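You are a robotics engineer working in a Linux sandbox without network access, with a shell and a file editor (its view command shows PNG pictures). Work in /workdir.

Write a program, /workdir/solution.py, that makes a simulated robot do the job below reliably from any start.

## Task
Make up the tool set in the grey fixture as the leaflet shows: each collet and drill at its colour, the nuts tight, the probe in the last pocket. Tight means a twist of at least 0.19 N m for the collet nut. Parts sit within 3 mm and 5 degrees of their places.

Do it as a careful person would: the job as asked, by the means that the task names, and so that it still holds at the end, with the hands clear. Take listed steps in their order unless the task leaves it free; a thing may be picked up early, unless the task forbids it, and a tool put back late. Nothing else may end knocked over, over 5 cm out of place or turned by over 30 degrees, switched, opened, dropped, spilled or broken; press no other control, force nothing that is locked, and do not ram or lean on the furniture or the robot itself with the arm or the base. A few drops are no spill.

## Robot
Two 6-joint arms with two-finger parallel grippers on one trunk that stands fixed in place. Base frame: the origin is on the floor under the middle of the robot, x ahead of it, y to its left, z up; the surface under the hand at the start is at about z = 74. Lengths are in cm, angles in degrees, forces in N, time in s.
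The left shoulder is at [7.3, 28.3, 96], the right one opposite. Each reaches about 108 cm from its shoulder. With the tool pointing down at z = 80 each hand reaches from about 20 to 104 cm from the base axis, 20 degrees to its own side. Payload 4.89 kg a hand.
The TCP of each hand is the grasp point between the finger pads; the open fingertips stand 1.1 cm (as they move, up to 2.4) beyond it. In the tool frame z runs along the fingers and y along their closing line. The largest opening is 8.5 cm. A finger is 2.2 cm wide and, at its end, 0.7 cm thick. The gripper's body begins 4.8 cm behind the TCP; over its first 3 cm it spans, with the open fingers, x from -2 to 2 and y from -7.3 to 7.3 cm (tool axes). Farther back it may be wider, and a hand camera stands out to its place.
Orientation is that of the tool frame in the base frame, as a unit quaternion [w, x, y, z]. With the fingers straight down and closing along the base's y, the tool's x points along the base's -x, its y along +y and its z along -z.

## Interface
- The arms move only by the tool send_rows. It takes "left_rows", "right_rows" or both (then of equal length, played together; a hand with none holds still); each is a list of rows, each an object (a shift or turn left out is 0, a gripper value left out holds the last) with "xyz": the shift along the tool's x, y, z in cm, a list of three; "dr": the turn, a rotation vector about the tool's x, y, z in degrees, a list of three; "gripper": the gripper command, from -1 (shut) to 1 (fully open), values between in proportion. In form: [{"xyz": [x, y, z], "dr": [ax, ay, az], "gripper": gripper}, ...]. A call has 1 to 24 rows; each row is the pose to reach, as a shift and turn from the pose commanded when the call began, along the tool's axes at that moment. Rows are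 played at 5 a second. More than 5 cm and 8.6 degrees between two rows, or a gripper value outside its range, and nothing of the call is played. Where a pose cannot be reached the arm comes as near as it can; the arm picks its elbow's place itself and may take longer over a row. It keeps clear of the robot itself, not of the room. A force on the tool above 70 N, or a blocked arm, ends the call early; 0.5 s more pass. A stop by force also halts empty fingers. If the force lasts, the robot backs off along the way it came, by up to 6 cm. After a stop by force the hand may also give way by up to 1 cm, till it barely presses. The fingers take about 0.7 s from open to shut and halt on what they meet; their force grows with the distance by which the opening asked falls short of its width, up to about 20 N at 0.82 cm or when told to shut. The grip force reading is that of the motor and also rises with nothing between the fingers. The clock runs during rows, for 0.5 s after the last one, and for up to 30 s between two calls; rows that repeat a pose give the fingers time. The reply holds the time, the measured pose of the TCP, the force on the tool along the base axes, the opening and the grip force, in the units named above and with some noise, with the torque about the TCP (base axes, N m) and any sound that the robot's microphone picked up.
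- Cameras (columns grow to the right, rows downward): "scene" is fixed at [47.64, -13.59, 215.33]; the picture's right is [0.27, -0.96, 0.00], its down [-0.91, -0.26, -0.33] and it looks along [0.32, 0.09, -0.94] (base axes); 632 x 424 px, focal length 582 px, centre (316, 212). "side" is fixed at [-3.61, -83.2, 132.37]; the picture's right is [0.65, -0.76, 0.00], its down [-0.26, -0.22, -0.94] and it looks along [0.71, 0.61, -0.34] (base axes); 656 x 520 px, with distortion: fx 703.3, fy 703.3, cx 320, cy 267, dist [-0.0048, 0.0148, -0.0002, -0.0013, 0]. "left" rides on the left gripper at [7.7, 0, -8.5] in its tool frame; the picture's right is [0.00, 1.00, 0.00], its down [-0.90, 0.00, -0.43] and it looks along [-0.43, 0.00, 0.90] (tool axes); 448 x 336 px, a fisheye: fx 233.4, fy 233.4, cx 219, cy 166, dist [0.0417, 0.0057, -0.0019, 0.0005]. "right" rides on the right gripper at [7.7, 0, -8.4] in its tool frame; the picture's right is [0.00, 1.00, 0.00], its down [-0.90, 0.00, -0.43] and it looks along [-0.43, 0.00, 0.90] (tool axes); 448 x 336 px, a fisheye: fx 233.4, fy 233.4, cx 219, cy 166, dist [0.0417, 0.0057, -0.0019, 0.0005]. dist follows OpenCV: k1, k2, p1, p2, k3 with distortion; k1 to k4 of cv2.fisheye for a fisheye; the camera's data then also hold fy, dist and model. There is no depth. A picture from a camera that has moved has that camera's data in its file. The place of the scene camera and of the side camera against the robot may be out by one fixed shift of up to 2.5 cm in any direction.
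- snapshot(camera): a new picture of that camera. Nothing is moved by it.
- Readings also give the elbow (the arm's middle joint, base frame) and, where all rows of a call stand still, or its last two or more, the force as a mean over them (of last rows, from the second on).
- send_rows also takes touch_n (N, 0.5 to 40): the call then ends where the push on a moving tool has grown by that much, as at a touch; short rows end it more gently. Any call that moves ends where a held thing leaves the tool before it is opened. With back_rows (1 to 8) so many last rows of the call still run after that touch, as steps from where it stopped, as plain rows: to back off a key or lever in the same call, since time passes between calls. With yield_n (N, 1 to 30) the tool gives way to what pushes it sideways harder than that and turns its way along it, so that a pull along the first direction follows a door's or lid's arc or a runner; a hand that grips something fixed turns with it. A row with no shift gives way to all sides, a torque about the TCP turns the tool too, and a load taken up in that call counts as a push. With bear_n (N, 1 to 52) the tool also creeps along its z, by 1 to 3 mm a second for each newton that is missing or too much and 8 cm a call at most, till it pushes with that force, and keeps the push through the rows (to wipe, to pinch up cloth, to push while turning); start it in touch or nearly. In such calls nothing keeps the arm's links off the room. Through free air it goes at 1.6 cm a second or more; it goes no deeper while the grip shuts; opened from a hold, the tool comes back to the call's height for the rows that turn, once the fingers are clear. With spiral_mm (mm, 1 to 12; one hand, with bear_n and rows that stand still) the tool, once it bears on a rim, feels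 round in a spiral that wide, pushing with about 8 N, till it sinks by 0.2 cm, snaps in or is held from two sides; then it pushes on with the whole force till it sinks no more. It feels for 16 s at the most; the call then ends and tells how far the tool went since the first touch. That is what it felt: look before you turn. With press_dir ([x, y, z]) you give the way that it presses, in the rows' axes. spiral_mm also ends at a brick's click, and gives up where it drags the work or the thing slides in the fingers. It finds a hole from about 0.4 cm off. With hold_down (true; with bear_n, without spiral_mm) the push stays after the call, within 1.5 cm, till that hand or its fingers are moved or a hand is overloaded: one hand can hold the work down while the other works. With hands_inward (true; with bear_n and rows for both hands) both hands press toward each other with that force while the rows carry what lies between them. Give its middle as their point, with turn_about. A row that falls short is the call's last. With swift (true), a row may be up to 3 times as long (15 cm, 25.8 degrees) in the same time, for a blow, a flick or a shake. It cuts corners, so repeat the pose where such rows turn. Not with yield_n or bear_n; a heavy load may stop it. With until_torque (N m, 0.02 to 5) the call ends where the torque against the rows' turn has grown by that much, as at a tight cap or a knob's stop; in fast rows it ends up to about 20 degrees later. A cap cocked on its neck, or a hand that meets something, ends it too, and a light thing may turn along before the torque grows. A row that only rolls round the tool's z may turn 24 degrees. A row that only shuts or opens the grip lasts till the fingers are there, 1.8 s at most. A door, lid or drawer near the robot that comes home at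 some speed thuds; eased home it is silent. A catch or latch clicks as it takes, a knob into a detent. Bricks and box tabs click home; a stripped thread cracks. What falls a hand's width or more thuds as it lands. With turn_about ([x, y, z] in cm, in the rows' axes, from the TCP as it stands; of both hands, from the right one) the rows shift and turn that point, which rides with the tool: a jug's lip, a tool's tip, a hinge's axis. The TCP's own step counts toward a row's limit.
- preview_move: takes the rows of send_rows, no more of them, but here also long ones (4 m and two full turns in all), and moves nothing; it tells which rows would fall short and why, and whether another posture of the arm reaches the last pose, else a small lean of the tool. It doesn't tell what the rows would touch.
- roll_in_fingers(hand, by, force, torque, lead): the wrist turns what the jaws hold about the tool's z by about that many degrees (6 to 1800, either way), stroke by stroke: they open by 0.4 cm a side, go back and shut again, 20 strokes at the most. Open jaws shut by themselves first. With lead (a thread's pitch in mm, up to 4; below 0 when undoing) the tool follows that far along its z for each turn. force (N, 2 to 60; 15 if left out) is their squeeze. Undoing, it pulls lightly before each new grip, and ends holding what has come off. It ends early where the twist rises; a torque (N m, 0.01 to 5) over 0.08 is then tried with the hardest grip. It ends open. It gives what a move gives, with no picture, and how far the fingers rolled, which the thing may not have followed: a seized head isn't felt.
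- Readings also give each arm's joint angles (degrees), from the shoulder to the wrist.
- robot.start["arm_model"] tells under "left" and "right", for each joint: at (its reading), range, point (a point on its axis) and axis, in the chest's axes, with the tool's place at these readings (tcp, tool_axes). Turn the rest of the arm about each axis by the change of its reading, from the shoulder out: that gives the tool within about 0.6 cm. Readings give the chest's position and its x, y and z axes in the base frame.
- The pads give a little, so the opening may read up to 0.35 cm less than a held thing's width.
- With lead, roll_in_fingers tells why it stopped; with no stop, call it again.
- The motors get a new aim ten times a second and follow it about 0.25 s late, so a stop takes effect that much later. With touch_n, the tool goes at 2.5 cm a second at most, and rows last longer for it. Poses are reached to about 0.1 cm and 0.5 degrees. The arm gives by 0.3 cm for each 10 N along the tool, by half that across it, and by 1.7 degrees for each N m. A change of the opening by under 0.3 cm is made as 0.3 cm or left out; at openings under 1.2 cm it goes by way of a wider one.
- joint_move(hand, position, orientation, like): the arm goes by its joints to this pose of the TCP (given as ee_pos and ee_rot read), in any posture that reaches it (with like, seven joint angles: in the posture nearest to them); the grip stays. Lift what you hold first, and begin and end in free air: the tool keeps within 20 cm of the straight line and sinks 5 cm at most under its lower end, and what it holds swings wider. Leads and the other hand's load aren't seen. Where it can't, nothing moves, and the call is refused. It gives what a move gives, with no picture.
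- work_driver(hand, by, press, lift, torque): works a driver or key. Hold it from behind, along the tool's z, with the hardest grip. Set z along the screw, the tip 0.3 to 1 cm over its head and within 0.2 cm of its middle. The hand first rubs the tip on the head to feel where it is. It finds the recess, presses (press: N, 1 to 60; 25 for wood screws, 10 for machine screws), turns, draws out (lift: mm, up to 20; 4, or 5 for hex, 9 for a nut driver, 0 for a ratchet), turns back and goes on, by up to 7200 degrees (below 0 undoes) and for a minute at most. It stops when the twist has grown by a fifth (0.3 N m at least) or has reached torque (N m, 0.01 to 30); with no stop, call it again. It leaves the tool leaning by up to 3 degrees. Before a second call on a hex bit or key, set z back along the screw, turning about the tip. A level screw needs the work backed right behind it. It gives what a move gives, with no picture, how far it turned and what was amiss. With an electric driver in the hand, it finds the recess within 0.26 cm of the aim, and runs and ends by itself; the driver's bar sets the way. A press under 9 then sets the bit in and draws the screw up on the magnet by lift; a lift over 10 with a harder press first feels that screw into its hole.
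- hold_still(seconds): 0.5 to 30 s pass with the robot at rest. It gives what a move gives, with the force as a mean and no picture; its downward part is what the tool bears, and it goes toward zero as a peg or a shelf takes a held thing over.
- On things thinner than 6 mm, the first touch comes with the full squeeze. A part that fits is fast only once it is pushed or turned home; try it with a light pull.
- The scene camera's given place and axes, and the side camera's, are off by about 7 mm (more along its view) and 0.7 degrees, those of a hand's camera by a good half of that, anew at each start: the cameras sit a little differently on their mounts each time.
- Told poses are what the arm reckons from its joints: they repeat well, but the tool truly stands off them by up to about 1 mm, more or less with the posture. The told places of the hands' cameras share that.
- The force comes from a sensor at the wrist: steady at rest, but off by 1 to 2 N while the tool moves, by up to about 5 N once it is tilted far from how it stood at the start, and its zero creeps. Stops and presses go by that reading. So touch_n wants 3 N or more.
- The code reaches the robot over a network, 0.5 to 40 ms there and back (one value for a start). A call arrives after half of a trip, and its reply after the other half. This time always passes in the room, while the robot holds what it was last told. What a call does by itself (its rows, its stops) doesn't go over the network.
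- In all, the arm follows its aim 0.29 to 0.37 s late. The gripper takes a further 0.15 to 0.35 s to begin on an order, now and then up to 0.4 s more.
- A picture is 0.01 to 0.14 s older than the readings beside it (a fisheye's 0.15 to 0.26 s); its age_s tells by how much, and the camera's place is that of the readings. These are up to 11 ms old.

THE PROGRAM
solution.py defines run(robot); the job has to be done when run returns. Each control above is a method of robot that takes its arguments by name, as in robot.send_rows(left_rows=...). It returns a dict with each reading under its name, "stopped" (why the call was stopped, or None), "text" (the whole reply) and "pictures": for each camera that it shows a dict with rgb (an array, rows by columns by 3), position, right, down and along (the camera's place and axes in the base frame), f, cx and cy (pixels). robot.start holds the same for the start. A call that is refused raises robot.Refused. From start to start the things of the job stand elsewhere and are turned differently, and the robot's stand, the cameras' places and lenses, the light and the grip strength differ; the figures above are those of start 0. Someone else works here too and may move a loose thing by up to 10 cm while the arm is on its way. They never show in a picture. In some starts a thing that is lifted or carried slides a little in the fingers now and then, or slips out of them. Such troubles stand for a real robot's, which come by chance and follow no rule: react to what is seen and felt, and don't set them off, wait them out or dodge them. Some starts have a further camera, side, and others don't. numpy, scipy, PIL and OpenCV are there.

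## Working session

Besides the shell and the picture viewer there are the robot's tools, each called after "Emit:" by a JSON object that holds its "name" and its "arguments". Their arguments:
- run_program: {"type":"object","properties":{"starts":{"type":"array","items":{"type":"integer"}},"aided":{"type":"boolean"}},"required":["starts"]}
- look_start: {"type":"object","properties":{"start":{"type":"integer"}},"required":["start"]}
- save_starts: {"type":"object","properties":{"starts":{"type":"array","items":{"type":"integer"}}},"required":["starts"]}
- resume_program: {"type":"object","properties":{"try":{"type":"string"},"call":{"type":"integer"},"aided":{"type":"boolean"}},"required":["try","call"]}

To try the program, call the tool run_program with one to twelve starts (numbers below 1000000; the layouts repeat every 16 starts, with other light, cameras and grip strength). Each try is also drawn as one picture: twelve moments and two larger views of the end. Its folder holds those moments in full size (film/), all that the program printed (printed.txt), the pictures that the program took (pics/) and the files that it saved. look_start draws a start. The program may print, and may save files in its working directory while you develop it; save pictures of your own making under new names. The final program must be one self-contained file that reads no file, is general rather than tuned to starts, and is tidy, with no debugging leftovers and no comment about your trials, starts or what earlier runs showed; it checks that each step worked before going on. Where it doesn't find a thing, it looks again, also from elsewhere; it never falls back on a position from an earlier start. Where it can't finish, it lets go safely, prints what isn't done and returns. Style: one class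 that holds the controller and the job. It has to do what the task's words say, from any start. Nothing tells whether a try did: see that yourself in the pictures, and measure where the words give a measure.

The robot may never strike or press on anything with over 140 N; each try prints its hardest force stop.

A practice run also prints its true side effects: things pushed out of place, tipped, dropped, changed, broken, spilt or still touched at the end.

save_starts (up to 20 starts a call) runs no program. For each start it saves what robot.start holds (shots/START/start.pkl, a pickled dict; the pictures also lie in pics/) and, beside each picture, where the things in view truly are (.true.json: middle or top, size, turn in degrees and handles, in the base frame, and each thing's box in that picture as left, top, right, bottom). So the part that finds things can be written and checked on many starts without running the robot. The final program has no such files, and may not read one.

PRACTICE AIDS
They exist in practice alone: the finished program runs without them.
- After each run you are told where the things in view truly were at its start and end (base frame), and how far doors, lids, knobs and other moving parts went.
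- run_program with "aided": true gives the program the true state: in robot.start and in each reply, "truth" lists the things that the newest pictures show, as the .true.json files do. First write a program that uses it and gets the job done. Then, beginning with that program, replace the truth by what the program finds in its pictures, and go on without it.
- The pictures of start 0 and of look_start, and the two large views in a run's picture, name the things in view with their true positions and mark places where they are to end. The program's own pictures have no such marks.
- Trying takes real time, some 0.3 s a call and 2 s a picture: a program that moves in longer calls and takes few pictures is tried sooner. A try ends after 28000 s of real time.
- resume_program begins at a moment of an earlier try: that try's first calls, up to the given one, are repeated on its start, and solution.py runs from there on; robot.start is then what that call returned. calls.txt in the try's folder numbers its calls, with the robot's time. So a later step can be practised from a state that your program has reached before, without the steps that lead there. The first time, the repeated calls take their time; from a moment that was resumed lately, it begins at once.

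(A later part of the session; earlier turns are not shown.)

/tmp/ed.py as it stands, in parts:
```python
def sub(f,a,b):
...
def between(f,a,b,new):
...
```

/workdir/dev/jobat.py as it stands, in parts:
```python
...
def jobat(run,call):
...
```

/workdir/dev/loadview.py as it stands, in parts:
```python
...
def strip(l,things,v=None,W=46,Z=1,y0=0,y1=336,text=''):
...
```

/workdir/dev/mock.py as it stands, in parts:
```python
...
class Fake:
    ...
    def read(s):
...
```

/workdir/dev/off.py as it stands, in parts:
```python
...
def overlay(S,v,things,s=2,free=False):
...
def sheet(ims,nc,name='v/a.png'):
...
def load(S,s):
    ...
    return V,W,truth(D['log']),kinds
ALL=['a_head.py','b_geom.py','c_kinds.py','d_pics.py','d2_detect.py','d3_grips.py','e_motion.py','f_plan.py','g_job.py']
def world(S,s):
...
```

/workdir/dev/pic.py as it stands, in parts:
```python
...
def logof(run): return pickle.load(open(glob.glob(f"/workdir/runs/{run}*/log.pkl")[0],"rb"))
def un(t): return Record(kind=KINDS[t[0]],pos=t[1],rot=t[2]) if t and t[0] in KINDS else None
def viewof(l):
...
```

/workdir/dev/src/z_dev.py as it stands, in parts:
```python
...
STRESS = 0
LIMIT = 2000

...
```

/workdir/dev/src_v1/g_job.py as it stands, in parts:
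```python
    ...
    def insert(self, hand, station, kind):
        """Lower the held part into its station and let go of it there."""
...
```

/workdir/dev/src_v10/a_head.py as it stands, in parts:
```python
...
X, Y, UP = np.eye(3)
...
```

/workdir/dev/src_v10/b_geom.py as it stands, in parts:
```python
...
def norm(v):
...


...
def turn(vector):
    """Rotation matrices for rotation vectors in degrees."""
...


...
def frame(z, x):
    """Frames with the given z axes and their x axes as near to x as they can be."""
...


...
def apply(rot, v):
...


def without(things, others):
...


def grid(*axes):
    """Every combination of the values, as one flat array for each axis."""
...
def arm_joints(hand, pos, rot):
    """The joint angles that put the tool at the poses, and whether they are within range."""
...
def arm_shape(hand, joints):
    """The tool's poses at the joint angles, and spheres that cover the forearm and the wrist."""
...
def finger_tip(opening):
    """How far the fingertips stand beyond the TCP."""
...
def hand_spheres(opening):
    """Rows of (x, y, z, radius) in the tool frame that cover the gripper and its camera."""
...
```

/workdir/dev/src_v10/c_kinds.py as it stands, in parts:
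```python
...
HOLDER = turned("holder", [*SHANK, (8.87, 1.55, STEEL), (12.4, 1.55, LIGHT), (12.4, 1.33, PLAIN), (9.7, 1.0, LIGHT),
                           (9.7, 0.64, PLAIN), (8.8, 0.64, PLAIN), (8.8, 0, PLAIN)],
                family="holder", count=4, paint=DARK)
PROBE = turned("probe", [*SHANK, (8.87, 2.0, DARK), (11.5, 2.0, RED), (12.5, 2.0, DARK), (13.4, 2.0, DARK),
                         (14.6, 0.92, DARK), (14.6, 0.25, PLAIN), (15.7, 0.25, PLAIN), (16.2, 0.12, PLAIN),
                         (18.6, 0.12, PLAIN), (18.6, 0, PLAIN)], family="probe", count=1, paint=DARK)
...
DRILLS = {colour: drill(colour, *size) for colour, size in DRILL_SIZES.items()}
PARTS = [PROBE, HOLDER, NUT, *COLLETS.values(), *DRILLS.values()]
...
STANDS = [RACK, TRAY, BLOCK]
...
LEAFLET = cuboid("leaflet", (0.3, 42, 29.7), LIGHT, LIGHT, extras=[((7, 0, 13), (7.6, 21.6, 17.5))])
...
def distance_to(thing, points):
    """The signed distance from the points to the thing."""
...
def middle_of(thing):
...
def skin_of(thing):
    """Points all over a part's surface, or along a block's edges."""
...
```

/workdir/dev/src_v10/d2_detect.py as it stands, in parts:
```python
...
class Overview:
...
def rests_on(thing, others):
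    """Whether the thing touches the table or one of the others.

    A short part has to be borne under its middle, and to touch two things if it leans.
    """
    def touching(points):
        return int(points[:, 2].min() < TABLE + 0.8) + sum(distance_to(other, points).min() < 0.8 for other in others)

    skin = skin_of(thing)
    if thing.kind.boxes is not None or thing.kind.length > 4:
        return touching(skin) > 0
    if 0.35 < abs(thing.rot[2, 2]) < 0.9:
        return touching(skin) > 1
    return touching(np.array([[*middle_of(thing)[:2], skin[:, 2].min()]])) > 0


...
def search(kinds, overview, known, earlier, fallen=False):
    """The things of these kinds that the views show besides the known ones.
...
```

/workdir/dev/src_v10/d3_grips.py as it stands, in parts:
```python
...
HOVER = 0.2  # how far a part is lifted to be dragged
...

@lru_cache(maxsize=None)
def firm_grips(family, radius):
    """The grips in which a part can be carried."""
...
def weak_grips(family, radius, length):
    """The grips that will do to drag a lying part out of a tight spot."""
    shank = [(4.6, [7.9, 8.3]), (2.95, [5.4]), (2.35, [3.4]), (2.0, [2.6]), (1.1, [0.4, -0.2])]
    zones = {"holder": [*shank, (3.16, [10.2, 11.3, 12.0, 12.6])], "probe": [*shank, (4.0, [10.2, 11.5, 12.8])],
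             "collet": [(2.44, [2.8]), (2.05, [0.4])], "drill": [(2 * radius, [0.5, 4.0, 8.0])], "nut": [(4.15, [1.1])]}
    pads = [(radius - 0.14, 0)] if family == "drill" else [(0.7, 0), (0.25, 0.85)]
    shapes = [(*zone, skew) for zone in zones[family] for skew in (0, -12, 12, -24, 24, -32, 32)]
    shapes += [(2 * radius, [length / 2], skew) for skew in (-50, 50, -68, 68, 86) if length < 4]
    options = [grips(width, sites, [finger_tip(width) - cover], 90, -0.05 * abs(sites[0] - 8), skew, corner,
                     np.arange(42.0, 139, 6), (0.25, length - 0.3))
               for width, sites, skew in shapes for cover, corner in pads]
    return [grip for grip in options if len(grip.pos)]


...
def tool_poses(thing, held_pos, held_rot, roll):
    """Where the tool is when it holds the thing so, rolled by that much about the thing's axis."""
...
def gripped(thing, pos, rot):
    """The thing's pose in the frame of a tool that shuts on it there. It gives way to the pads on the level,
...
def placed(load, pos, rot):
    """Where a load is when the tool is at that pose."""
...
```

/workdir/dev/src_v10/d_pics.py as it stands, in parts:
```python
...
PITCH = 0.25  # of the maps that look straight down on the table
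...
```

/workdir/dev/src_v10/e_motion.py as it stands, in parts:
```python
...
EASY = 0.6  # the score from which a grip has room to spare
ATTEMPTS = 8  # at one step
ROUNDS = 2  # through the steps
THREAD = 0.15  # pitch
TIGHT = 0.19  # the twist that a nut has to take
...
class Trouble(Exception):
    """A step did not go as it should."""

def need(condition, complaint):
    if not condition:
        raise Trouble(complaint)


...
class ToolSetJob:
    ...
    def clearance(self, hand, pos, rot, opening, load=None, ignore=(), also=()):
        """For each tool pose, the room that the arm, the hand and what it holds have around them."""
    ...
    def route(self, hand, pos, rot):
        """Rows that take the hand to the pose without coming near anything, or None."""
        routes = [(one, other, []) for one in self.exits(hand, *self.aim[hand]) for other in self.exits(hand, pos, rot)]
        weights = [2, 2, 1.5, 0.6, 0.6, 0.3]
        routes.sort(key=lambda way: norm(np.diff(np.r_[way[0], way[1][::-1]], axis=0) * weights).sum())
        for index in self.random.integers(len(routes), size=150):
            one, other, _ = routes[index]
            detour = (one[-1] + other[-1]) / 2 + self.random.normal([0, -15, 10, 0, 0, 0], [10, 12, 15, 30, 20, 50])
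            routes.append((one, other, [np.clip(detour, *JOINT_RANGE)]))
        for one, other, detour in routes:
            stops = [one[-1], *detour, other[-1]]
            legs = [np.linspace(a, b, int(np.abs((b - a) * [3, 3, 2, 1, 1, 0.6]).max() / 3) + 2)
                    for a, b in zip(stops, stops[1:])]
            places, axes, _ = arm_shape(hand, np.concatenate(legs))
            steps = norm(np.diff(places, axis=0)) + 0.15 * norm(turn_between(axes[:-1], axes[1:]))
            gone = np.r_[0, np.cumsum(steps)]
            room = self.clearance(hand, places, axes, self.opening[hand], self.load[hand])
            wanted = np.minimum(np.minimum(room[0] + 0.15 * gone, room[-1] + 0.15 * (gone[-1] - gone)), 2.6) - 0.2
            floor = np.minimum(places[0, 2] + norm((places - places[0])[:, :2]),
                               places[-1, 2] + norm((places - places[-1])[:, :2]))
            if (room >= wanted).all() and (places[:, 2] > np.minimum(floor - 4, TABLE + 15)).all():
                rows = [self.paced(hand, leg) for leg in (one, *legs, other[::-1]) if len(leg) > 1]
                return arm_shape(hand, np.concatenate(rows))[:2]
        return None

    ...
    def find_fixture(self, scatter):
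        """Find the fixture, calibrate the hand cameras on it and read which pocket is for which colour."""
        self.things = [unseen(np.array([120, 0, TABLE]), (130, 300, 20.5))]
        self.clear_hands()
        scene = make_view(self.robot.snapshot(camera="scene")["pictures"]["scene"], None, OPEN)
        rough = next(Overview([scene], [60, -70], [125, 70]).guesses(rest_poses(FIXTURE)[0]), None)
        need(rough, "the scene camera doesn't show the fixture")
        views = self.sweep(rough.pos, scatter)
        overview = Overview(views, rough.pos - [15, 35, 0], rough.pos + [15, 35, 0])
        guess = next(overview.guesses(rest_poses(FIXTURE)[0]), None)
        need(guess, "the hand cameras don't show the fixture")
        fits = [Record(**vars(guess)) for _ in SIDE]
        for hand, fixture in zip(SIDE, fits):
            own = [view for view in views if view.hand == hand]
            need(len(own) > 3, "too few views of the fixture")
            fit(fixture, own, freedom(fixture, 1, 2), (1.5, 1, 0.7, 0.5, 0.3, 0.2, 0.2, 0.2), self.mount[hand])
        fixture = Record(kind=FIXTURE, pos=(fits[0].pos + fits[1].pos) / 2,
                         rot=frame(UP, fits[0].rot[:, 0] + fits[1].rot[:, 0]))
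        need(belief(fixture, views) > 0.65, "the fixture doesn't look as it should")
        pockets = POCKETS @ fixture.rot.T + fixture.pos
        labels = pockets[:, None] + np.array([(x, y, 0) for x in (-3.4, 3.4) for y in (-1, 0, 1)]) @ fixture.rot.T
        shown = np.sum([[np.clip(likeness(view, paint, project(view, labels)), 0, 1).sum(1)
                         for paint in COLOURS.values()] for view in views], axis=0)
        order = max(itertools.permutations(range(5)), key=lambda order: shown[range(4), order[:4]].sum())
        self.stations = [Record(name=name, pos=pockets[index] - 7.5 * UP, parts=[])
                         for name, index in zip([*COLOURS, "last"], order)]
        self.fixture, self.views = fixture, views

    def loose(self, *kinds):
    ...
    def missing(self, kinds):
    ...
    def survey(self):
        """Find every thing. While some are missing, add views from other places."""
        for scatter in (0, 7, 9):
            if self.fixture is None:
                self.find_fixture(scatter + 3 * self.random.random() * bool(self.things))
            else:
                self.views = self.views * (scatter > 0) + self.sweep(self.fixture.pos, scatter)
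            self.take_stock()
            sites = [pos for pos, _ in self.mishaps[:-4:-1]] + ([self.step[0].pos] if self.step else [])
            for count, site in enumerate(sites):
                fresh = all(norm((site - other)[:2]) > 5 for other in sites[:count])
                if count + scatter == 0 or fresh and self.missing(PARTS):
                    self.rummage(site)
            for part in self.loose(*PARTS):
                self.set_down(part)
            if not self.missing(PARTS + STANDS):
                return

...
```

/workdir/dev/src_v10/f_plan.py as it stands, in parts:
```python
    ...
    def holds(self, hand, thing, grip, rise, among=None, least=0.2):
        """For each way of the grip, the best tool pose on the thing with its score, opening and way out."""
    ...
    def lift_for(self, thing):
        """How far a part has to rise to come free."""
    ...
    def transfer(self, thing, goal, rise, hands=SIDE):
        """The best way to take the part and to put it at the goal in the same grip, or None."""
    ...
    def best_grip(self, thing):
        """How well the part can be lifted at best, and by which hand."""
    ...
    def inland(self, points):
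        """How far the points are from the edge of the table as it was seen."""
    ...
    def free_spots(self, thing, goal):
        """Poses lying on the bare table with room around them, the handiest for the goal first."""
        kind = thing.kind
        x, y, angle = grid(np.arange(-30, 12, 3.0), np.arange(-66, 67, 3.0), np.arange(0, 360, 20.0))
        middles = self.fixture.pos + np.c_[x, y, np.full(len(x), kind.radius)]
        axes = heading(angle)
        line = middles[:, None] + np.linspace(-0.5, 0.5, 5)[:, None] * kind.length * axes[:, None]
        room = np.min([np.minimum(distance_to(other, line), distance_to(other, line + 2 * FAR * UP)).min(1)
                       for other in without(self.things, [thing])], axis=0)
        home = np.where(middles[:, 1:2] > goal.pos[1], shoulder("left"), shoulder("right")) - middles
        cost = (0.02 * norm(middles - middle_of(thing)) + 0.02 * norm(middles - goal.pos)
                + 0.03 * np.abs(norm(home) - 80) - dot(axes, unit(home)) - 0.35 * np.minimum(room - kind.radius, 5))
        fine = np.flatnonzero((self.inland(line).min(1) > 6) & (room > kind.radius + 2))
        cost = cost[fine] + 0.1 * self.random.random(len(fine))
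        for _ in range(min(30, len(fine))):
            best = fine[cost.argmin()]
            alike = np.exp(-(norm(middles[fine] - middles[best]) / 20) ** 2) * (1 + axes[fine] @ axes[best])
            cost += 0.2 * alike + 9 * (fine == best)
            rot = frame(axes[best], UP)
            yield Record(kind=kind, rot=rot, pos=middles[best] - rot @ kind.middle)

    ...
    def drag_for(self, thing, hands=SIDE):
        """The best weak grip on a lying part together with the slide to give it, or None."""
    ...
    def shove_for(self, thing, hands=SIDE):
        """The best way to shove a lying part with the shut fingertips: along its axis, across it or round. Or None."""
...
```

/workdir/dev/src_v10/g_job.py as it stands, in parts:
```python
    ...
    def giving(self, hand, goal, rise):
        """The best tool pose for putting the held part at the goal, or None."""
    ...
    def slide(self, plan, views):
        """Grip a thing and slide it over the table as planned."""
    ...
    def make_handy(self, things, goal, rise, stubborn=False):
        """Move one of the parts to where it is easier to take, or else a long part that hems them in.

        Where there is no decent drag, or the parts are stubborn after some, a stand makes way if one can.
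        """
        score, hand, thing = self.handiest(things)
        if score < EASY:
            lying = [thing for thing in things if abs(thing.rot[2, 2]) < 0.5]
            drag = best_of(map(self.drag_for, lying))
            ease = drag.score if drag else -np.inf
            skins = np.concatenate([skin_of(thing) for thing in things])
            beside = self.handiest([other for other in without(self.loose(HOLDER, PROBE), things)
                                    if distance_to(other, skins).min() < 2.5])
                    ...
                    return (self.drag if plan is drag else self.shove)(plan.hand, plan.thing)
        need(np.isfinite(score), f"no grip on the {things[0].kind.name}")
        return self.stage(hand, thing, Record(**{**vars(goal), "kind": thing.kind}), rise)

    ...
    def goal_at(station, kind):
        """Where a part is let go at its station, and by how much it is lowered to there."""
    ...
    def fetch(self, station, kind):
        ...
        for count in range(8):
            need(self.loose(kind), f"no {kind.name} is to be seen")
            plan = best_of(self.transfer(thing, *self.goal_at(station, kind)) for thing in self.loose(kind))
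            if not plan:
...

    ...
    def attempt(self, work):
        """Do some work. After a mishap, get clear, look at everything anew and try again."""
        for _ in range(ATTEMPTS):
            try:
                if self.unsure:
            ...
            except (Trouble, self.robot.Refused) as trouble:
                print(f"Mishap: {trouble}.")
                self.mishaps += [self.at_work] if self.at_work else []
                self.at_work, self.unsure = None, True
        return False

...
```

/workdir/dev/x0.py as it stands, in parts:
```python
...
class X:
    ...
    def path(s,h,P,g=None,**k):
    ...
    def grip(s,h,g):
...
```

```bash
cd /workdir; python3 - <<'E'
import glob,re
for f in sorted(glob.glob('runs/0[123][0-9]_*/out.txt')):
    L=open(f).read().split('\n')
    for i,l in enumerate(L):
        if 'held thing left' in l:
            k=[m[1] for x in L[i:i+6] if (m:=re.search(r'Mishap: the (.*) (slipped|didn)',x))]; k=k[0] if k else '?'
            site=[m[1] for x in L[i:i+60] if (m:=re.search(r'rummage .*\[\[(.*)\]\]',x))]
            new=[x.strip().split(' err')[0] for x in L[i:i+60] if x.startswith('    '+k+'[')]
            by=[x.split()[2] for x in L[:i] if re.search(r'#\d+ t\d+ (lower|pick|stage)',x)][-1]
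            print(f[5:-8],l.split()[4],by,k,'from',site[:1],'to',new[:1])
E
grep -n "shove_for\|make_handy\|drag \|budge" runs/035_start96/out.txt | head -12 | cut -c1-160; ls runs/035_start96/state*|head -20 | tr '\n' ' '; cat dev/jobat.py
```

```text
018_start12 row pick ? from [] to []
019_start12 12 lower ? from [] to []
019_start12 4 pick ? from [] to []
019_start8 9 lower ? from [] to []
020_start2 4 lower holder from ['87.12 36.73 74.  '] to ['holder[86.94 37.21 76.07]t90']
020_start2 5 lower red collet from ['89.29  7.62 74.  '] to ['red collet[82.38  6.08 75.3 ]t87']
021_start32 1 pick ? from [' 94.9  -28.01  74.  '] to []
021_start32 6 pick ? from [' 86.58 -25.15  74.  '] to []
021_start32 14 lower probe from [' 90.06 -18.96  74.  '] to ['probe[ 92.8  -17.66  83.63]t94 b0.63']
021_start32 12 lower probe from [' 89.96 -19.01  74.  '] to ['probe[ 81.46 -17.36  94.49]t75 b0.55']
021_start38 4 lower holder from ['82.95 37.45 74.  '] to ['holder[79.96 39.52 75.87]t78 b0.75']
021_start38 4 pick holder from [' 72.36 -43.64  74.  '] to ['holder[ 73.76 -50.9   75.93]t78 b0.72']
021_start38 17 pick holder from ['88.52 40.56 74.  '] to ['holder[77.08 61.03 76.13]t92 b0.70']
021_start38 7 lower red collet from ['88.52 11.   74.  '] to ['red collet[66.54 22.46 75.25]t90 b0.75']
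021_start38 11 lower red collet from ['84.95  2.72 74.  '] to ['red collet[82.73  4.23 75.17]t87 b0.78']
022_start34 5 pick holder from ['93.88 23.26 74.  '] to ['holder[97.36 12.48 76.16]t89 b0.64']
022_start34 4 pick blue collet from ['78.64 16.58 74.  '] to []
022_start36 4 lower probe from ['101.35 -24.44  74.  '] to ['probe[102.38 -24.66  76.19]t93 b0.73']
022_start36 5 lower probe from [' 87.66 -41.18  74.  '] to ['probe[ 85.77 -43.46  76.19]t93 b0.72']
022_start36 7 lower probe from [' 84.83 -38.67  74.  '] to ['probe[ 83.11 -41.92  76.18]t92 b0.69']
022_start42 4 pick holder from [' 77.58 -44.22  74.  '] to ['holder[101.46  28.37  76.06]t91 b0.80']
022_start42 5 lower green collet from ['85.88 -3.36 74.  '] to ['green collet[83.18 -1.16 75.92]t2 b0.90']
023_start45 2 lower holder from [' 82.58 -37.86  74.  '] to ['holder[102.65  32.37  76.  ]t77 b0.77']
023_start45 24 lower blue collet from ['84.57 16.82 74.  '] to ['blue collet[80.82 14.46 75.37]t97 b0.74']
023_start45 10 pick yellow collet from ['84.54 31.12 74.  '] to ['yellow collet[89.76 33.62 75.14]t87 b0.63']
023_start45 4 pick probe from [' 99.01 -28.69  74.  '] to ['probe[ 97.46 -24.01  76.1 ]t92 b0.77']
024_start61 3 lower holder from ['96.27 45.05 83.07'] to ['holder[102.68  32.54  76.01]t78 b0.78']
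024_start61 4 lower red collet from ['85.08 22.56 91.48'] to ['red collet[81.18 19.14 75.31]t92 b0.70']
024_start61 4 pick red collet from ['82.19 19.02 76.92'] to ['red collet[81.3  18.83 75.26]t94 b0.70']
029_start84 4 pick yellow collet from ['80.14 14.88 78.98'] to []
029_start90 3 pick ? from ['85.43 22.3  75.08'] to []
035_start97 8 lower holder from ['86.59 54.62 90.27'] to ['holder[96.85 -6.8  84.33]t122 b0.47']
035_start98 5 lower nut from ['81.33  6.13 90.79'] to ['nut[75.99  5.92 76.52]t0 b0.74']
035_start99 8 lower blue drill from [' 91.67 -21.69  99.76'] to []
26:#45 t103 drag left holder[106.55  30.51  76.36]t92
35:#107 t272 drag left holder[94.49 24.01 76.28]t91
43:#130 t356 drag right holder[ 88.12 -27.24  76.34]t92
51:#152 TROUBLE in make_handy: no grip on the holder
59:#207 TROUBLE in make_handy: no grip on the holder
65:#263 TROUBLE in make_handy: no grip on the holder
71:#319 TROUBLE in make_handy: no grip on the holder
77:#375 TROUBLE in make_handy: no grip on the holder
83:#431 TROUBLE in make_handy: no grip on the holder
89:#487 TROUBLE in make_handy: no grip on the holder
152:  #680 TROUBLE in make_handy: no grip on the holder
161:  #740 TROUBLE in make_handy: no grip on the holder
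runs/035_start96/state1040.pkl runs/035_start96/state107.pkl runs/035_start96/state1100.pkl runs/035_start96/state1156.pkl runs/035_start96/state1181.pkl runs/035_start96/state1206.pkl runs/035_start96/state1231.pkl runs/035_start96/state1261.pkl runs/035_start96/state1289.pkl runs/035_start96/state130.pkl runs/035_start96/state1318.pkl runs/035_start96/state1405.pkl runs/035_start96/state1488.pkl runs/035_start96/state152.pkl runs/035_start96/state1565.pkl runs/035_start96/state1600.pkl runs/035_start96/state1660.pkl runs/035_start96/state1720.pkl runs/035_start96/state1780.pkl runs/035_start96/state1840.pkl import sys; sys.path.insert(0,'/workdir/dev')
from pic import *
import io
def jobat(run,call):
    K=[FIXTURE,RACK,TRAY,BLOCK,LEAFLET,*PARTS]
    class In(pickle.Unpickler):
        def persistent_load(s,i): return K[i]
    d=In(open(glob.glob(f'/workdir/runs/{run}*/state{call}.pkl')[0],'rb')).load()
    J=ToolSetJob(Record(start=d['reading'])); vars(J).update(d); return J
```

View /workdir/runs/035_start96/film.png

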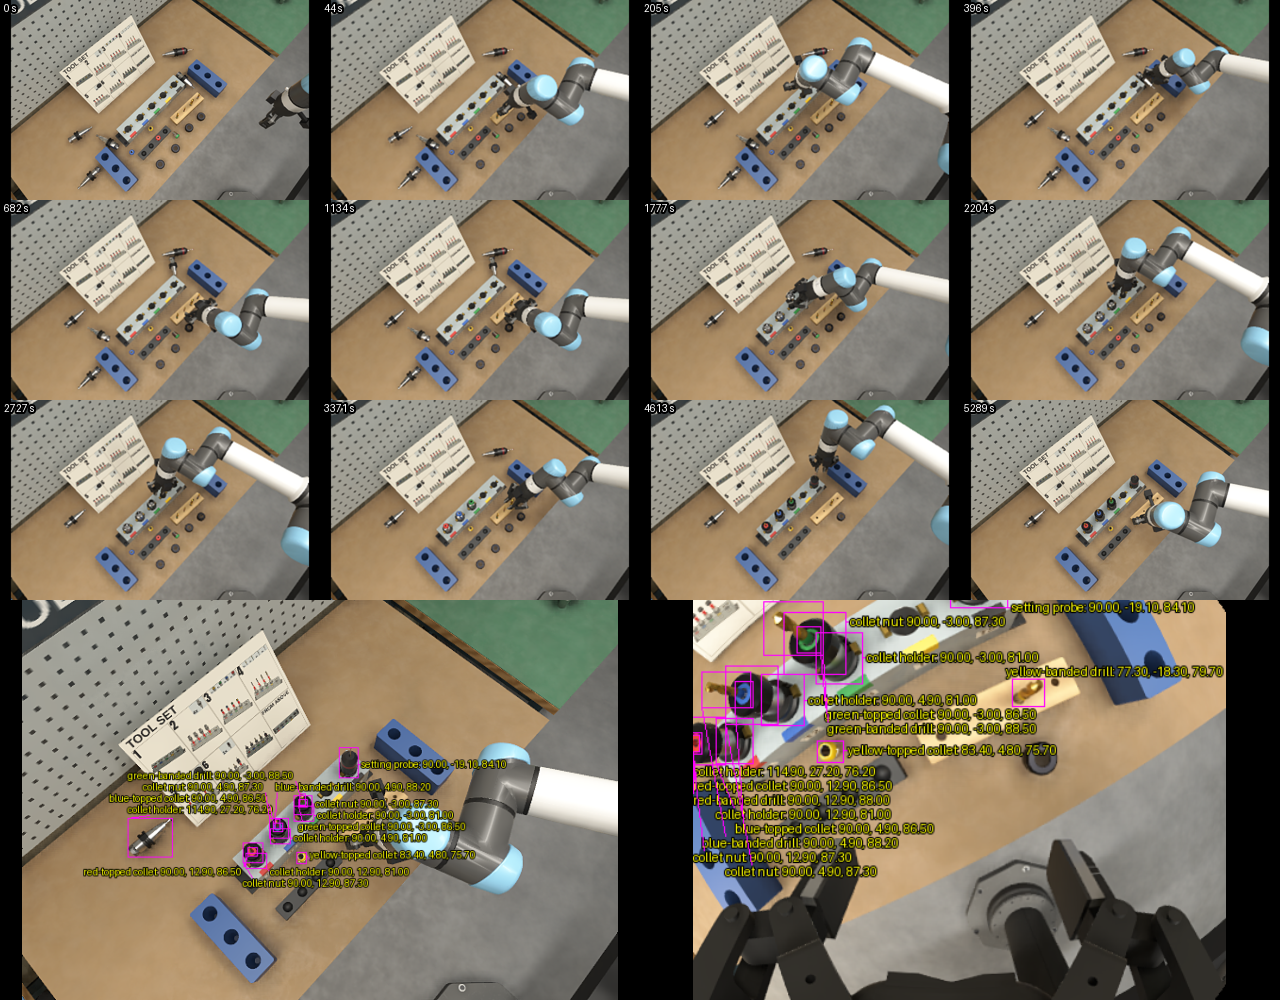

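```bash
cd /workdir; cat > dev/t96.py <<'E'
import sys; sys.path.insert(0,'/workdir/dev')
from jobat import *
J=jobat('035_start96',152)
t=[t for t in J.things if t.kind is HOLDER and t.pos[0]>110][0]; lf=[t for t in J.things if t.kind is LEAFLET][0]
print(middle_of(t),t.rot[:,2],'leaflet',lf.pos,lf.rot[:,0],distance_to(lf,skin_of(t)).min(),'inland',J.inland(middle_of(t)[None]),J.overview.corner,np.array(J.overview.shape)*PITCH)
t0=time.time(); print('best',J.best_grip(t),'drag',J.drag_for(t),'shove',J.shove_for(t),time.time()-t0)
for g in firm_grips('holder',2.25)+weak_grips('holder',2.25,12.4):
    index,roll=grid(np.arange(len(g.pos)),np.arange(0,360,5.)); pos,rot=tool_poses(t,g.pos[index],g.rot[index],roll)
    j,f=arm_joints('left',pos,rot); f&=rot[:,2,2]<-.1
    if f.any():
        c=J.clearance('left',pos[f],rot[f],g.span+1,ignore=[t]); s=J.holds('left',t,g,HOVER,least=-.15).score.max()
        print(g.width,round(g.span,1),f.sum(),'steepest',rot[f,2,2].min().round(2),'room',c.max().round(2),'score',round(s,2),end=' | ')
print()
import json
print(open(glob.glob('/workdir/runs/035_start96/calls.txt')[0]).read()[:0])
m=pickle.load(open(glob.glob('/workdir/shots/0/start.pkl')[0],'rb'))['arm_model']['left']; print(m)
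E
python3 dev/t96.py
```

```text
[115.05  27.11  76.33] [ 0.02  1.   -0.03] leaflet [109.25  -3.38  74.  ] [ 0.88 -0.   -0.48] 2.703904018333816 inland [4.54] [ 52.03 -73.02   0.  ] [ 68. 140.]
best (np.float64(-inf), 'right') drag None shove None 17.314422130584717


{'at': [-5.32, 15.09, 0.0, 82.56, 97.68, 90.01, -5.35], 'range': [[-170.0, 170.0], [-95.0, 112.0], [0.0, 0.0], [2.0, 164.0], [-66.0, 273.0], [-170.0, 170.0], [-175.0, 175.0]], 'point': [[6.0, 42.0, 0.0], [7.28, 28.26, 0.0], [7.28, 28.26, 0.0], [17.08, 42.33, 41.03], [55.77, 45.93, 35.81], [56.95, 33.29, 35.81], [66.91, 34.22, 25.82]], 'axis': [[0.0, 0.0, -1.0], [-0.0928, 0.9957, 0.0], [0.0, 0.0, 0.0], [-0.0928, 0.9957, 0.0], [0.0928, -0.9957, 0.0], [0.9957, 0.0928, 0.0005], [-0.0005, -0.0002, 1.0]], 'slides': [False, False, False, False, False, False, False], 'tcp': [66.92, 34.22, 11.61], 'tool_axes': [[-1.0, 0.0004, -0.0005], [0.0004, 1.0, 0.0002], [0.0005, 0.0002, -1.0]]}
```

```bash
cd /workdir/dev; python3 - <<'E'
from ed import *
sub('d3_grips.py','''    return [grip for grip in options if len(grip.pos)]
''','''    return [grip for grip in options if len(grip.pos)] + [rim_grip()] * (family == "holder")
''')
sub('d3_grips.py','''@lru_cache(maxsize=None)
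def weak_grips''','''def rim_grip():
    """The fingertips on the two faces of a holder's flange, which they reach where its axis is too far off."""
    rot = frame([Y, -Y], X)
    pos = (finger_tip(2.3) + 1.6) * UP - 7.87 * rot[:, :, 2]
    return Record(rot=rot, pos=pos, merit=np.full(2, -2.0), width=2.0, span=2.0)


@lru_cache(maxsize=None)
def weak_grips''')
sub('d2_detect.py','''    if thing.kind.boxes is not None or thing.kind.length > 4:
        return touching(skin) > 0
    if 0.35 < abs(thing.rot[2, 2]) < 0.9:
        return touching(skin) > 1
    return touching(np.array([[*middle_of(thing)[:2], skin[:, 2].min()]])) > 0
''','''    short = thing.kind.boxes is None and thing.kind.length < 4
    if 0.35 < abs(thing.rot[2, 2]) < 0.9 and (short or thing.rot[2, 2] < 0):
        return touching(skin) > 1
    return touching(np.array([[*middle_of(thing)[:2], skin[:, 2].min()]]) if short else skin) > 0
''')
sub('d2_detect.py','''    A short part has to be borne under its middle, and to touch two things if it leans.
''','''    A short part has to be borne under its middle. One that leans has to touch two, unless a hole may hold its foot.
''')
# impasse
sub('e_motion.py','''def need(condition, complaint):
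    if not condition:
        raise Trouble(complaint)
''','''class Impasse(Trouble):
    """There is nothing to try, going by what is known."""


def need(condition, complaint, trouble=Trouble):
    if not condition:
        raise trouble(complaint)
''')
sub('e_motion.py','ATTEMPTS = 8  # at one step\n','ATTEMPTS = 8  # at one step\nIMPASSES = 2  # among them\n')
sub('g_job.py','f"no grip on the {things[0].kind.name}")','f"no grip on the {things[0].kind.name}", Impasse)')
sub('g_job.py','f"no {kind.name} is to be seen")','f"no {kind.name} is to be seen", Impasse)')
sub('g_job.py','''        for _ in range(ATTEMPTS):
            try:''','''        troubles = []
        while len(troubles) < ATTEMPTS and troubles.count(Impasse) < IMPASSES:
            try:''')
sub('g_job.py','''                print(f"Mishap: {trouble}.")
''','''                print(f"Mishap: {trouble}.")
                troubles.append(type(trouble))
''')
sub('e_motion.py','- 7.5 * UP, parts=[])','- 7.5 * UP, parts=[], put_off=False)')
sub('e_motion.py','''            if not self.missing(PARTS + STANDS):
''','''            if not self.missing(PARTS + STANDS) or any(station.put_off for station in self.stations):
''')
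# low carry
sub('e_motion.py','''            floor = np.minimum(places[0, 2] + norm((places - places[0])[:, :2]),
                               places[-1, 2] + norm((places - places[-1])[:, :2]))
''','''            floor = np.minimum(*(end[2] + climb * norm((places - end)[:, :2]) for end in places[[0, -1]]))
''')
sub('e_motion.py','''        weights = [2, 2, 1.5, 0.6, 0.6, 0.3]
''','''        weights, climb = [2, 2, 1.5, 0.6, 0.6, 0.3], 0.2 if self.load[hand] else 1.0  # a load has less far to fall
''')
sub('f_plan.py','''        fine = np.flatnonzero((self.inland(line).min(1) > 6) & (room > kind.radius + 2))
        cost = cost[fine] + 0.1 * self.random.random(len(fine))
''','''        inland = self.inland(line).min(1)
        fine = np.flatnonzero((inland > 6) & (room > kind.radius + 2))
        cost = cost[fine] - 0.05 * np.minimum(inland[fine], 20) + 0.1 * self.random.random(len(fine))
''')
E
cat >> t96.py <<'E'
p=J.drag_for(t); print(p and (p.hand,p.pos,p.rot[:,2],p.rot[:,0],p.opening,p.way,p.score,p.slide.shift,p.slide.angle,arm_joints(p.hand,p.pos,p.rot)))
print(J.inland(np.array([[80,y,74.] for y in range(40,70,4)])),J.inland(np.array([[x,40,74.] for x in range(52,120,4)])))
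E
sed -i '/^import json/,/^m=pickle/d' t96.py; cd ..; python3 dev/t96.py
```

```text
[115.05  27.11  76.33] [ 0.02  1.   -0.03] leaflet [109.25  -3.38  74.  ] [ 0.88 -0.   -0.48] 2.703904018333816 inland [4.54] [ 52.03 -73.02   0.  ] [ 68. 140.]
best (np.float64(-inf), 'right') drag None shove None 22.943748474121094
2.0 2.0 3 steepest -0.57 room -4.88 score -inf | 
None
[17.67 17.67 17.67 14.09 10.27  6.45  2.63  0.  ] [ 0.    0.    0.    2.39  6.21 10.03 13.85 17.67 21.49 25.31 25.55 22.92 19.1  15.28 11.46  7.64  3.82]
```

```bash
cd /workdir/dev; python3 - <<'E'
from ed import *
between('d3_grips.py','    rot = frame([Y, -Y], X)','@lru_cache','''    side, skew, roll = grid((1, -1), (0, -12, 12), (0, -12, 12))
    swing = turn(np.c_[skew, 0 * skew, roll])
    rot = swing @ frame(np.outer(side, Y), X)
    pos = finger_tip(2.5) * UP + apply(swing, 1.6 * UP + 0.025 * np.outer(np.abs(skew), UP)) - 7.87 * rot[:, :, 2]
    return Record(rot=rot, pos=pos, merit=-2 - 0.02 * (np.abs(skew) + np.abs(roll)), width=2.0, span=2.5)


''')
E
sed -i "s/^t0=time.time(); print('best'.*//" t96.py; cd ..; time python3 dev/t96.py
```

```text
[115.05  27.11  76.33] [ 0.02  1.   -0.03] leaflet [109.25  -3.38  74.  ] [ 0.88 -0.   -0.48] 2.703904018333816 inland [4.54] [ 52.03 -73.02   0.  ] [ 68. 140.]
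2.0 2.5 38 steepest -0.64 room -1.45 score -inf | 
None
[17.67 17.67 17.67 14.09 10.27  6.45  2.63  0.  ] [ 0.    0.    0.    2.39  6.21 10.03 13.85 17.67 21.49 25.31 25.55 22.92 19.1  15.28 11.46  7.64  3.82]
real	0m9.784s
user	0m11.169s
sys	0m0.380s
```

```bash
cd /workdir; cat > dev/t96b.py <<'E'
import sys; sys.path.insert(0,'/workdir/dev')
from jobat import *
J=jobat('035_start96',152); g=rim_grip()
t=[t for t in J.things if t.kind is HOLDER and t.pos[0]>110][0]; lf=[t for t in J.things if t.kind is LEAFLET][0]
index,roll=grid(np.arange(len(g.pos)),np.arange(0,360,5.)); pos,rot=tool_poses(t,g.pos[index],g.rot[index],roll)
j,f=arm_joints('left',pos,rot); H=hand_spheres(3.5)
for i in np.flatnonzero(f)[::3]:
    P=np.r_[H[:,:3]@rot[i].T+pos[i],arm_shape('left',j[i])[2]]; r=np.r_[H[:,3],np.full(11,6.)]
    d=sorted((round(float((distance_to(o,P)-r).min()),1),o.kind.name,int((distance_to(o,P)-r).argmin())-len(H)) for o in J.things if o is not t)[:2]
    print(index[i],rot[i,:,2],rot[i,2,0].round(1),j[i].round(),d,'self',(distance_to(t,P)-r).min().round(2),'table',(P[:,2]-r-74).min().round(1))
E
python3 dev/t96b.py
```

```text
0 [ 0.91 -0.03 -0.42] -0.9 [ -1.  94.  16. 175.  88.   1.] [(-9.0, 'rack', 7), (-3.9, 'holder', 5)] self 0.12 table -2.7
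1 [ 0.91 -0.03 -0.42] -0.9 [ -1.  94.  16. 175.  88. -11.] [(-9.0, 'rack', 7), (-3.9, 'holder', 5)] self 0.15 table -2.7
2 [ 0.91 -0.03 -0.42] -0.9 [ -1.  94.  16. 175.  88.  13.] [(-9.0, 'rack', 7), (-3.9, 'holder', 5)] self 0.15 table -2.7
3 [ 0.92 -0.23 -0.33] -0.9 [ -4.  98.  13. 181.  72.  -0.] [(-5.5, 'holder', 6), (-3.8, 'rack', 7)] self -0.15 table -5.6
3 [ 0.8  -0.24 -0.55] -0.8 [ -4.  90.  18. 163.  73.  -2.] [(-3.7, 'rack', 7), (-1.1, 'holder', 7)] self -0.15 table 1.1
4 [ 0.87 -0.24 -0.43] -0.9 [ -4.  93.  19. 175.  72. -13.] [(-4.5, 'holder', 7), (-3.9, 'rack', 7)] self -0.05 table -2.3
4 [ 0.73 -0.24 -0.64] -0.8 [ -4.  90.  12. 151.  73. -14.] [(-1.4, 'rack', 7), (1.9, 'holder', 7)] self -0.05 table 2.7
5 [ 0.81 -0.24 -0.54] -0.8 [ -4.  90.  19. 165.  73.  11.] [(-3.9, 'rack', 7), (-1.6, 'holder', 7)] self -0.05 table 1.2
10 [ 0.87 -0.03 -0.5 ] 0.9 [ -1.  92.  17. 169.  88. 169.] [(-7.5, 'rack', 7), (-1.8, 'holder', 5)] self 0.15 table -0.0
11 [ 0.87 -0.03 -0.5 ] 0.8 [  -1.   92.   17.  169.   88. -167.] [(-7.5, 'rack', 7), (-1.8, 'holder', 5)] self 0.15 table -0.0
16 [ 0.87 -0.24 -0.43] 0.9 [ -4.  93.  19. 175.  72. 167.] [(-4.5, 'holder', 7), (-3.9, 'rack', 7)] self -0.05 table -2.3
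16 [ 0.73 -0.24 -0.64] 0.8 [ -4.  90.  12. 151.  73. 166.] [(-1.4, 'rack', 7), (1.9, 'holder', 7)] self -0.05 table 2.7
17 [ 0.81 -0.24 -0.54] 0.8 [  -4.   90.   19.  165.   73. -169.] [(-3.9, 'rack', 7), (-1.6, 'holder', 7)] self -0.05 table 1.7
```

```bash
cd /workdir; sed -i 's/grid((1, -1), (0, -12, 12), (0, -12, 12))/grid((1, -1), (0, -12, 12, -18, 18, -24, 24, -30, 30), (0, -12, 12))/' dev/src/d3_grips.py; sed -i 's/np.flatnonzero(f)\[::3\]:/np.flatnonzero(f\&(rot[:,2,2]<-.5)):/' dev/t96b.py; python3 dev/t96b.py | awk '{print}' | grep -v "(-[2-9]" | head -20
```

```text
4 [ 0.73 -0.24 -0.64] -0.8 [ -4.  90.  12. 151.  73. -14.] [(-1.4, 'rack', 7), (1.9, 'holder', 7)] self -0.05 table 2.7
10 [ 0.75 -0.34 -0.56] -0.8 [ -6.  91.  15. 158.  65. -16.] [(-1.3, 'rack', 7), (-1.1, 'holder', 7)] self -0.15 table 1.2
11 [ 0.74 -0.34 -0.58] -0.7 [ -6.  91.  13. 155.  66.   9.] [(-1.0, 'rack', 7), (-0.5, 'holder', 7)] self -0.15 table 1.9
34 [ 0.73 -0.24 -0.64] 0.8 [ -4.  90.  12. 151.  73. 166.] [(-1.4, 'rack', 7), (1.9, 'holder', 7)] self -0.05 table 2.7
40 [ 0.75 -0.34 -0.56] 0.8 [ -6.  91.  15. 158.  65. 164.] [(-1.3, 'rack', 7), (-1.1, 'holder', 7)] self -0.15 table 2.5
41 [ 0.74 -0.34 -0.58] 0.7 [  -6.   91.   13.  155.   66. -171.] [(-1.0, 'rack', 7), (-0.5, 'holder', 7)] self -0.15 table 1.9
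```

```bash
cd /workdir/dev; python3 - <<'E'
from ed import *
between('d3_grips.py','def rim_grip():','@lru_cache','')
sub('d3_grips.py',' + [rim_grip()] * (family == "holder")','')
E
cd ..; python3 - <<'E'
import sys; sys.path.insert(0,'/workdir/dev')
from pic import *
L=logof('035_start96'); P=[l for l in L if 'pic' in l and l['n']<56 and l['args']['camera']!='scene']
print([(l['n'],l['args']['camera'][0],round(l['read']['t'])) for l in P])
for l in L:
    if 44<l['n']<52 and 'left_ee_pos' in l['read']: print(l['n'],l['name'],l['read']['left_ee_pos'],l['read']['left_wrist_force'])
W=[un(t) for t in [l for l in P if l['n']>45][0]['things'] if un(t)]; H=[t for t in W if t.kind is HOLDER and t.pos[0]>100]
Q=[l for l in P if l['n']>45][:2]+[l for l in P if l['args']['camera']=='left' and l['n']<45][-4:-2]
ims=[]
for l in Q:
    l=dict(l); l['mount']=P[-1]['mount']; ims.append(overlay(S,viewof(l),H,1))
sheet(ims,2)
E
```

```text
[(6, 'l', 14), (8, 'l', 16), (10, 'l', 19), (12, 'l', 22), (14, 'l', 25), (16, 'l', 27), (18, 'l', 30), (20, 'l', 32), (25, 'r', 44), (27, 'r', 47), (29, 'r', 50), (31, 'r', 53), (33, 'r', 56), (35, 'r', 58), (37, 'r', 60), (39, 'r', 63), (41, 'r', 98), (43, 'r', 101), (45, 'r', 103), (49, 'l', 143), (51, 'l', 146), (55, 'l', 158)]
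45 snapshot [52.0, 67.88, 110.32] [-0.4, -0.2, 0.2]
46 send_rows [51.99, 67.88, 110.32] [-0.2, -0.2, 0.2]
47 send_rows [51.98, 67.89, 110.32] [0.0, -0.7, 0.1]
48 send_rows [102.94, 38.91, 79.91] [-1.5, 1.7, -0.6]
49 snapshot [102.94, 38.91, 79.91] [-1.5, 1.7, -0.6]
50 send_rows [98.87, 32.1, 83.04] [-1.5, -0.5, 0.1]
51 snapshot [98.87, 32.1, 83.04] [-1.5, -0.5, 0.1]
```

View /workdir/v/a.png

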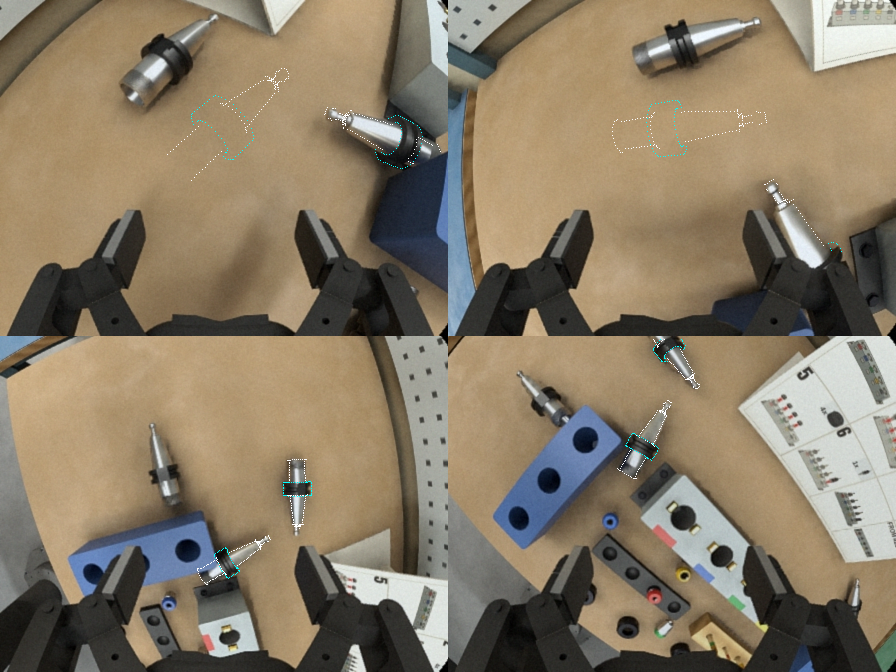

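```bash
cd /workdir; cat > dev/t97.py <<'E'
import sys; sys.path.insert(0,'/workdir/dev')
from jobat import *
for run,n,kind,st in (('035_start97',337,HOLDER,3),('035_start99',450,DRILLS['blue'],1),('035_start96',1318,PROBE,4)):
    J=jobat(run,n); goal,rise=J.goal_at(J.stations[st],kind); t=J.loose(kind)[0]; t0=time.time()
    for k,spot in enumerate(itertools.chain([t],J.free_spots(t,goal))):
        J.things=without(J.things,[t]); 
        if p:=J.transfer(spot,goal,rise): break
    if not p: print('none'); continue
    h=p.hand; J.load[h]=Record(**vars(gripped(spot,p.pos,p.rot)),width=p.grip.width); J.opening[h]=p.grip.width; J.aim[h]=p.pos+J.lift_for(spot)*UP,p.rot
    g=J.giving(h,goal,rise); P,R=J.route(h,g.pos+rise*UP,g.rot)
    print(run,k,middle_of(spot),'low',np.array([skin_of(placed(J.load[h],a,b))[:,2].min()-74 for a,b in zip(P,R)]).round().astype(int),f'{time.time()-t0:.0f}s')
E
python3 dev/t97.py; sed -i 's/^LIMIT = 2000/LIMIT = 1600/' dev/src/z_dev.py; dev/mk.sh z_dev.py
```

```text
035_start97 1 [88.98 46.92 76.25] low [ 6  9 13 13 14 14 15 15 15 16 16 16 16 16 16 17 17 17 17 17 18 18 19 19 20 21 18 16 13 10] 1s
035_start99 0 [ 82.5  -48.05  79.25] low [ 6  8 10 13 15 17 19 22 19 17] 4s
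035_start96 0 [103.62 -37.6   76.24] low [ 5  7  8  8  9  9 10 10 10 10 10 10 10 11 11 11 11 12 12 13 14 15 12 10] 2s
2201 /workdir/solution.py
```

```bash
cd /workdir; ls; ls runs | tail -20; wc -l solution.py; cat dev/mk.sh; cat dev/dg.sh
```

```text
__pycache__
dev
fx.py
mont.py
ortho.py
pics
runs
shots
solution.py
start0
v
026_start74
027_start74
028_start74
029_start80
029_start81
029_start84
029_start87
029_start88
029_start90
030_start88
031_start80
032_start84
033_start84
034_start84
035_start100
035_start101
035_start96
035_start97
035_start98
035_start99
2201 solution.py
#!/bin/bash
cd /workdir/dev/src
cat a_head.py b_geom.py c_kinds.py d_pics.py d2_detect.py d3_grips.py e_motion.py f_plan.py g_job.py $@ > /workdir/solution.py
python3 -m py_compile /workdir/solution.py && wc -l /workdir/solution.py
#!/bin/bash
cd /workdir/runs; for d in $1_*; do echo == $d; grep "STRESS DROP\|Mishap\|END\|NOTE\|GAVE\|Trace\|Error\|held thing\|Not done\|load True" $d/out.txt | grep -v "heard: thud\|slipped out\|didn't come up" | sed 's/^ *//; s/stopped in row.*held thing.*/SLIP/' | cut -c1-130 | uniq -c | sed 's/^ *1 //' ; grep twists $d/out.txt | sed 's/.*\(.\{12\}\)$/\1/' | tr '\n' ' '; echo; done
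```

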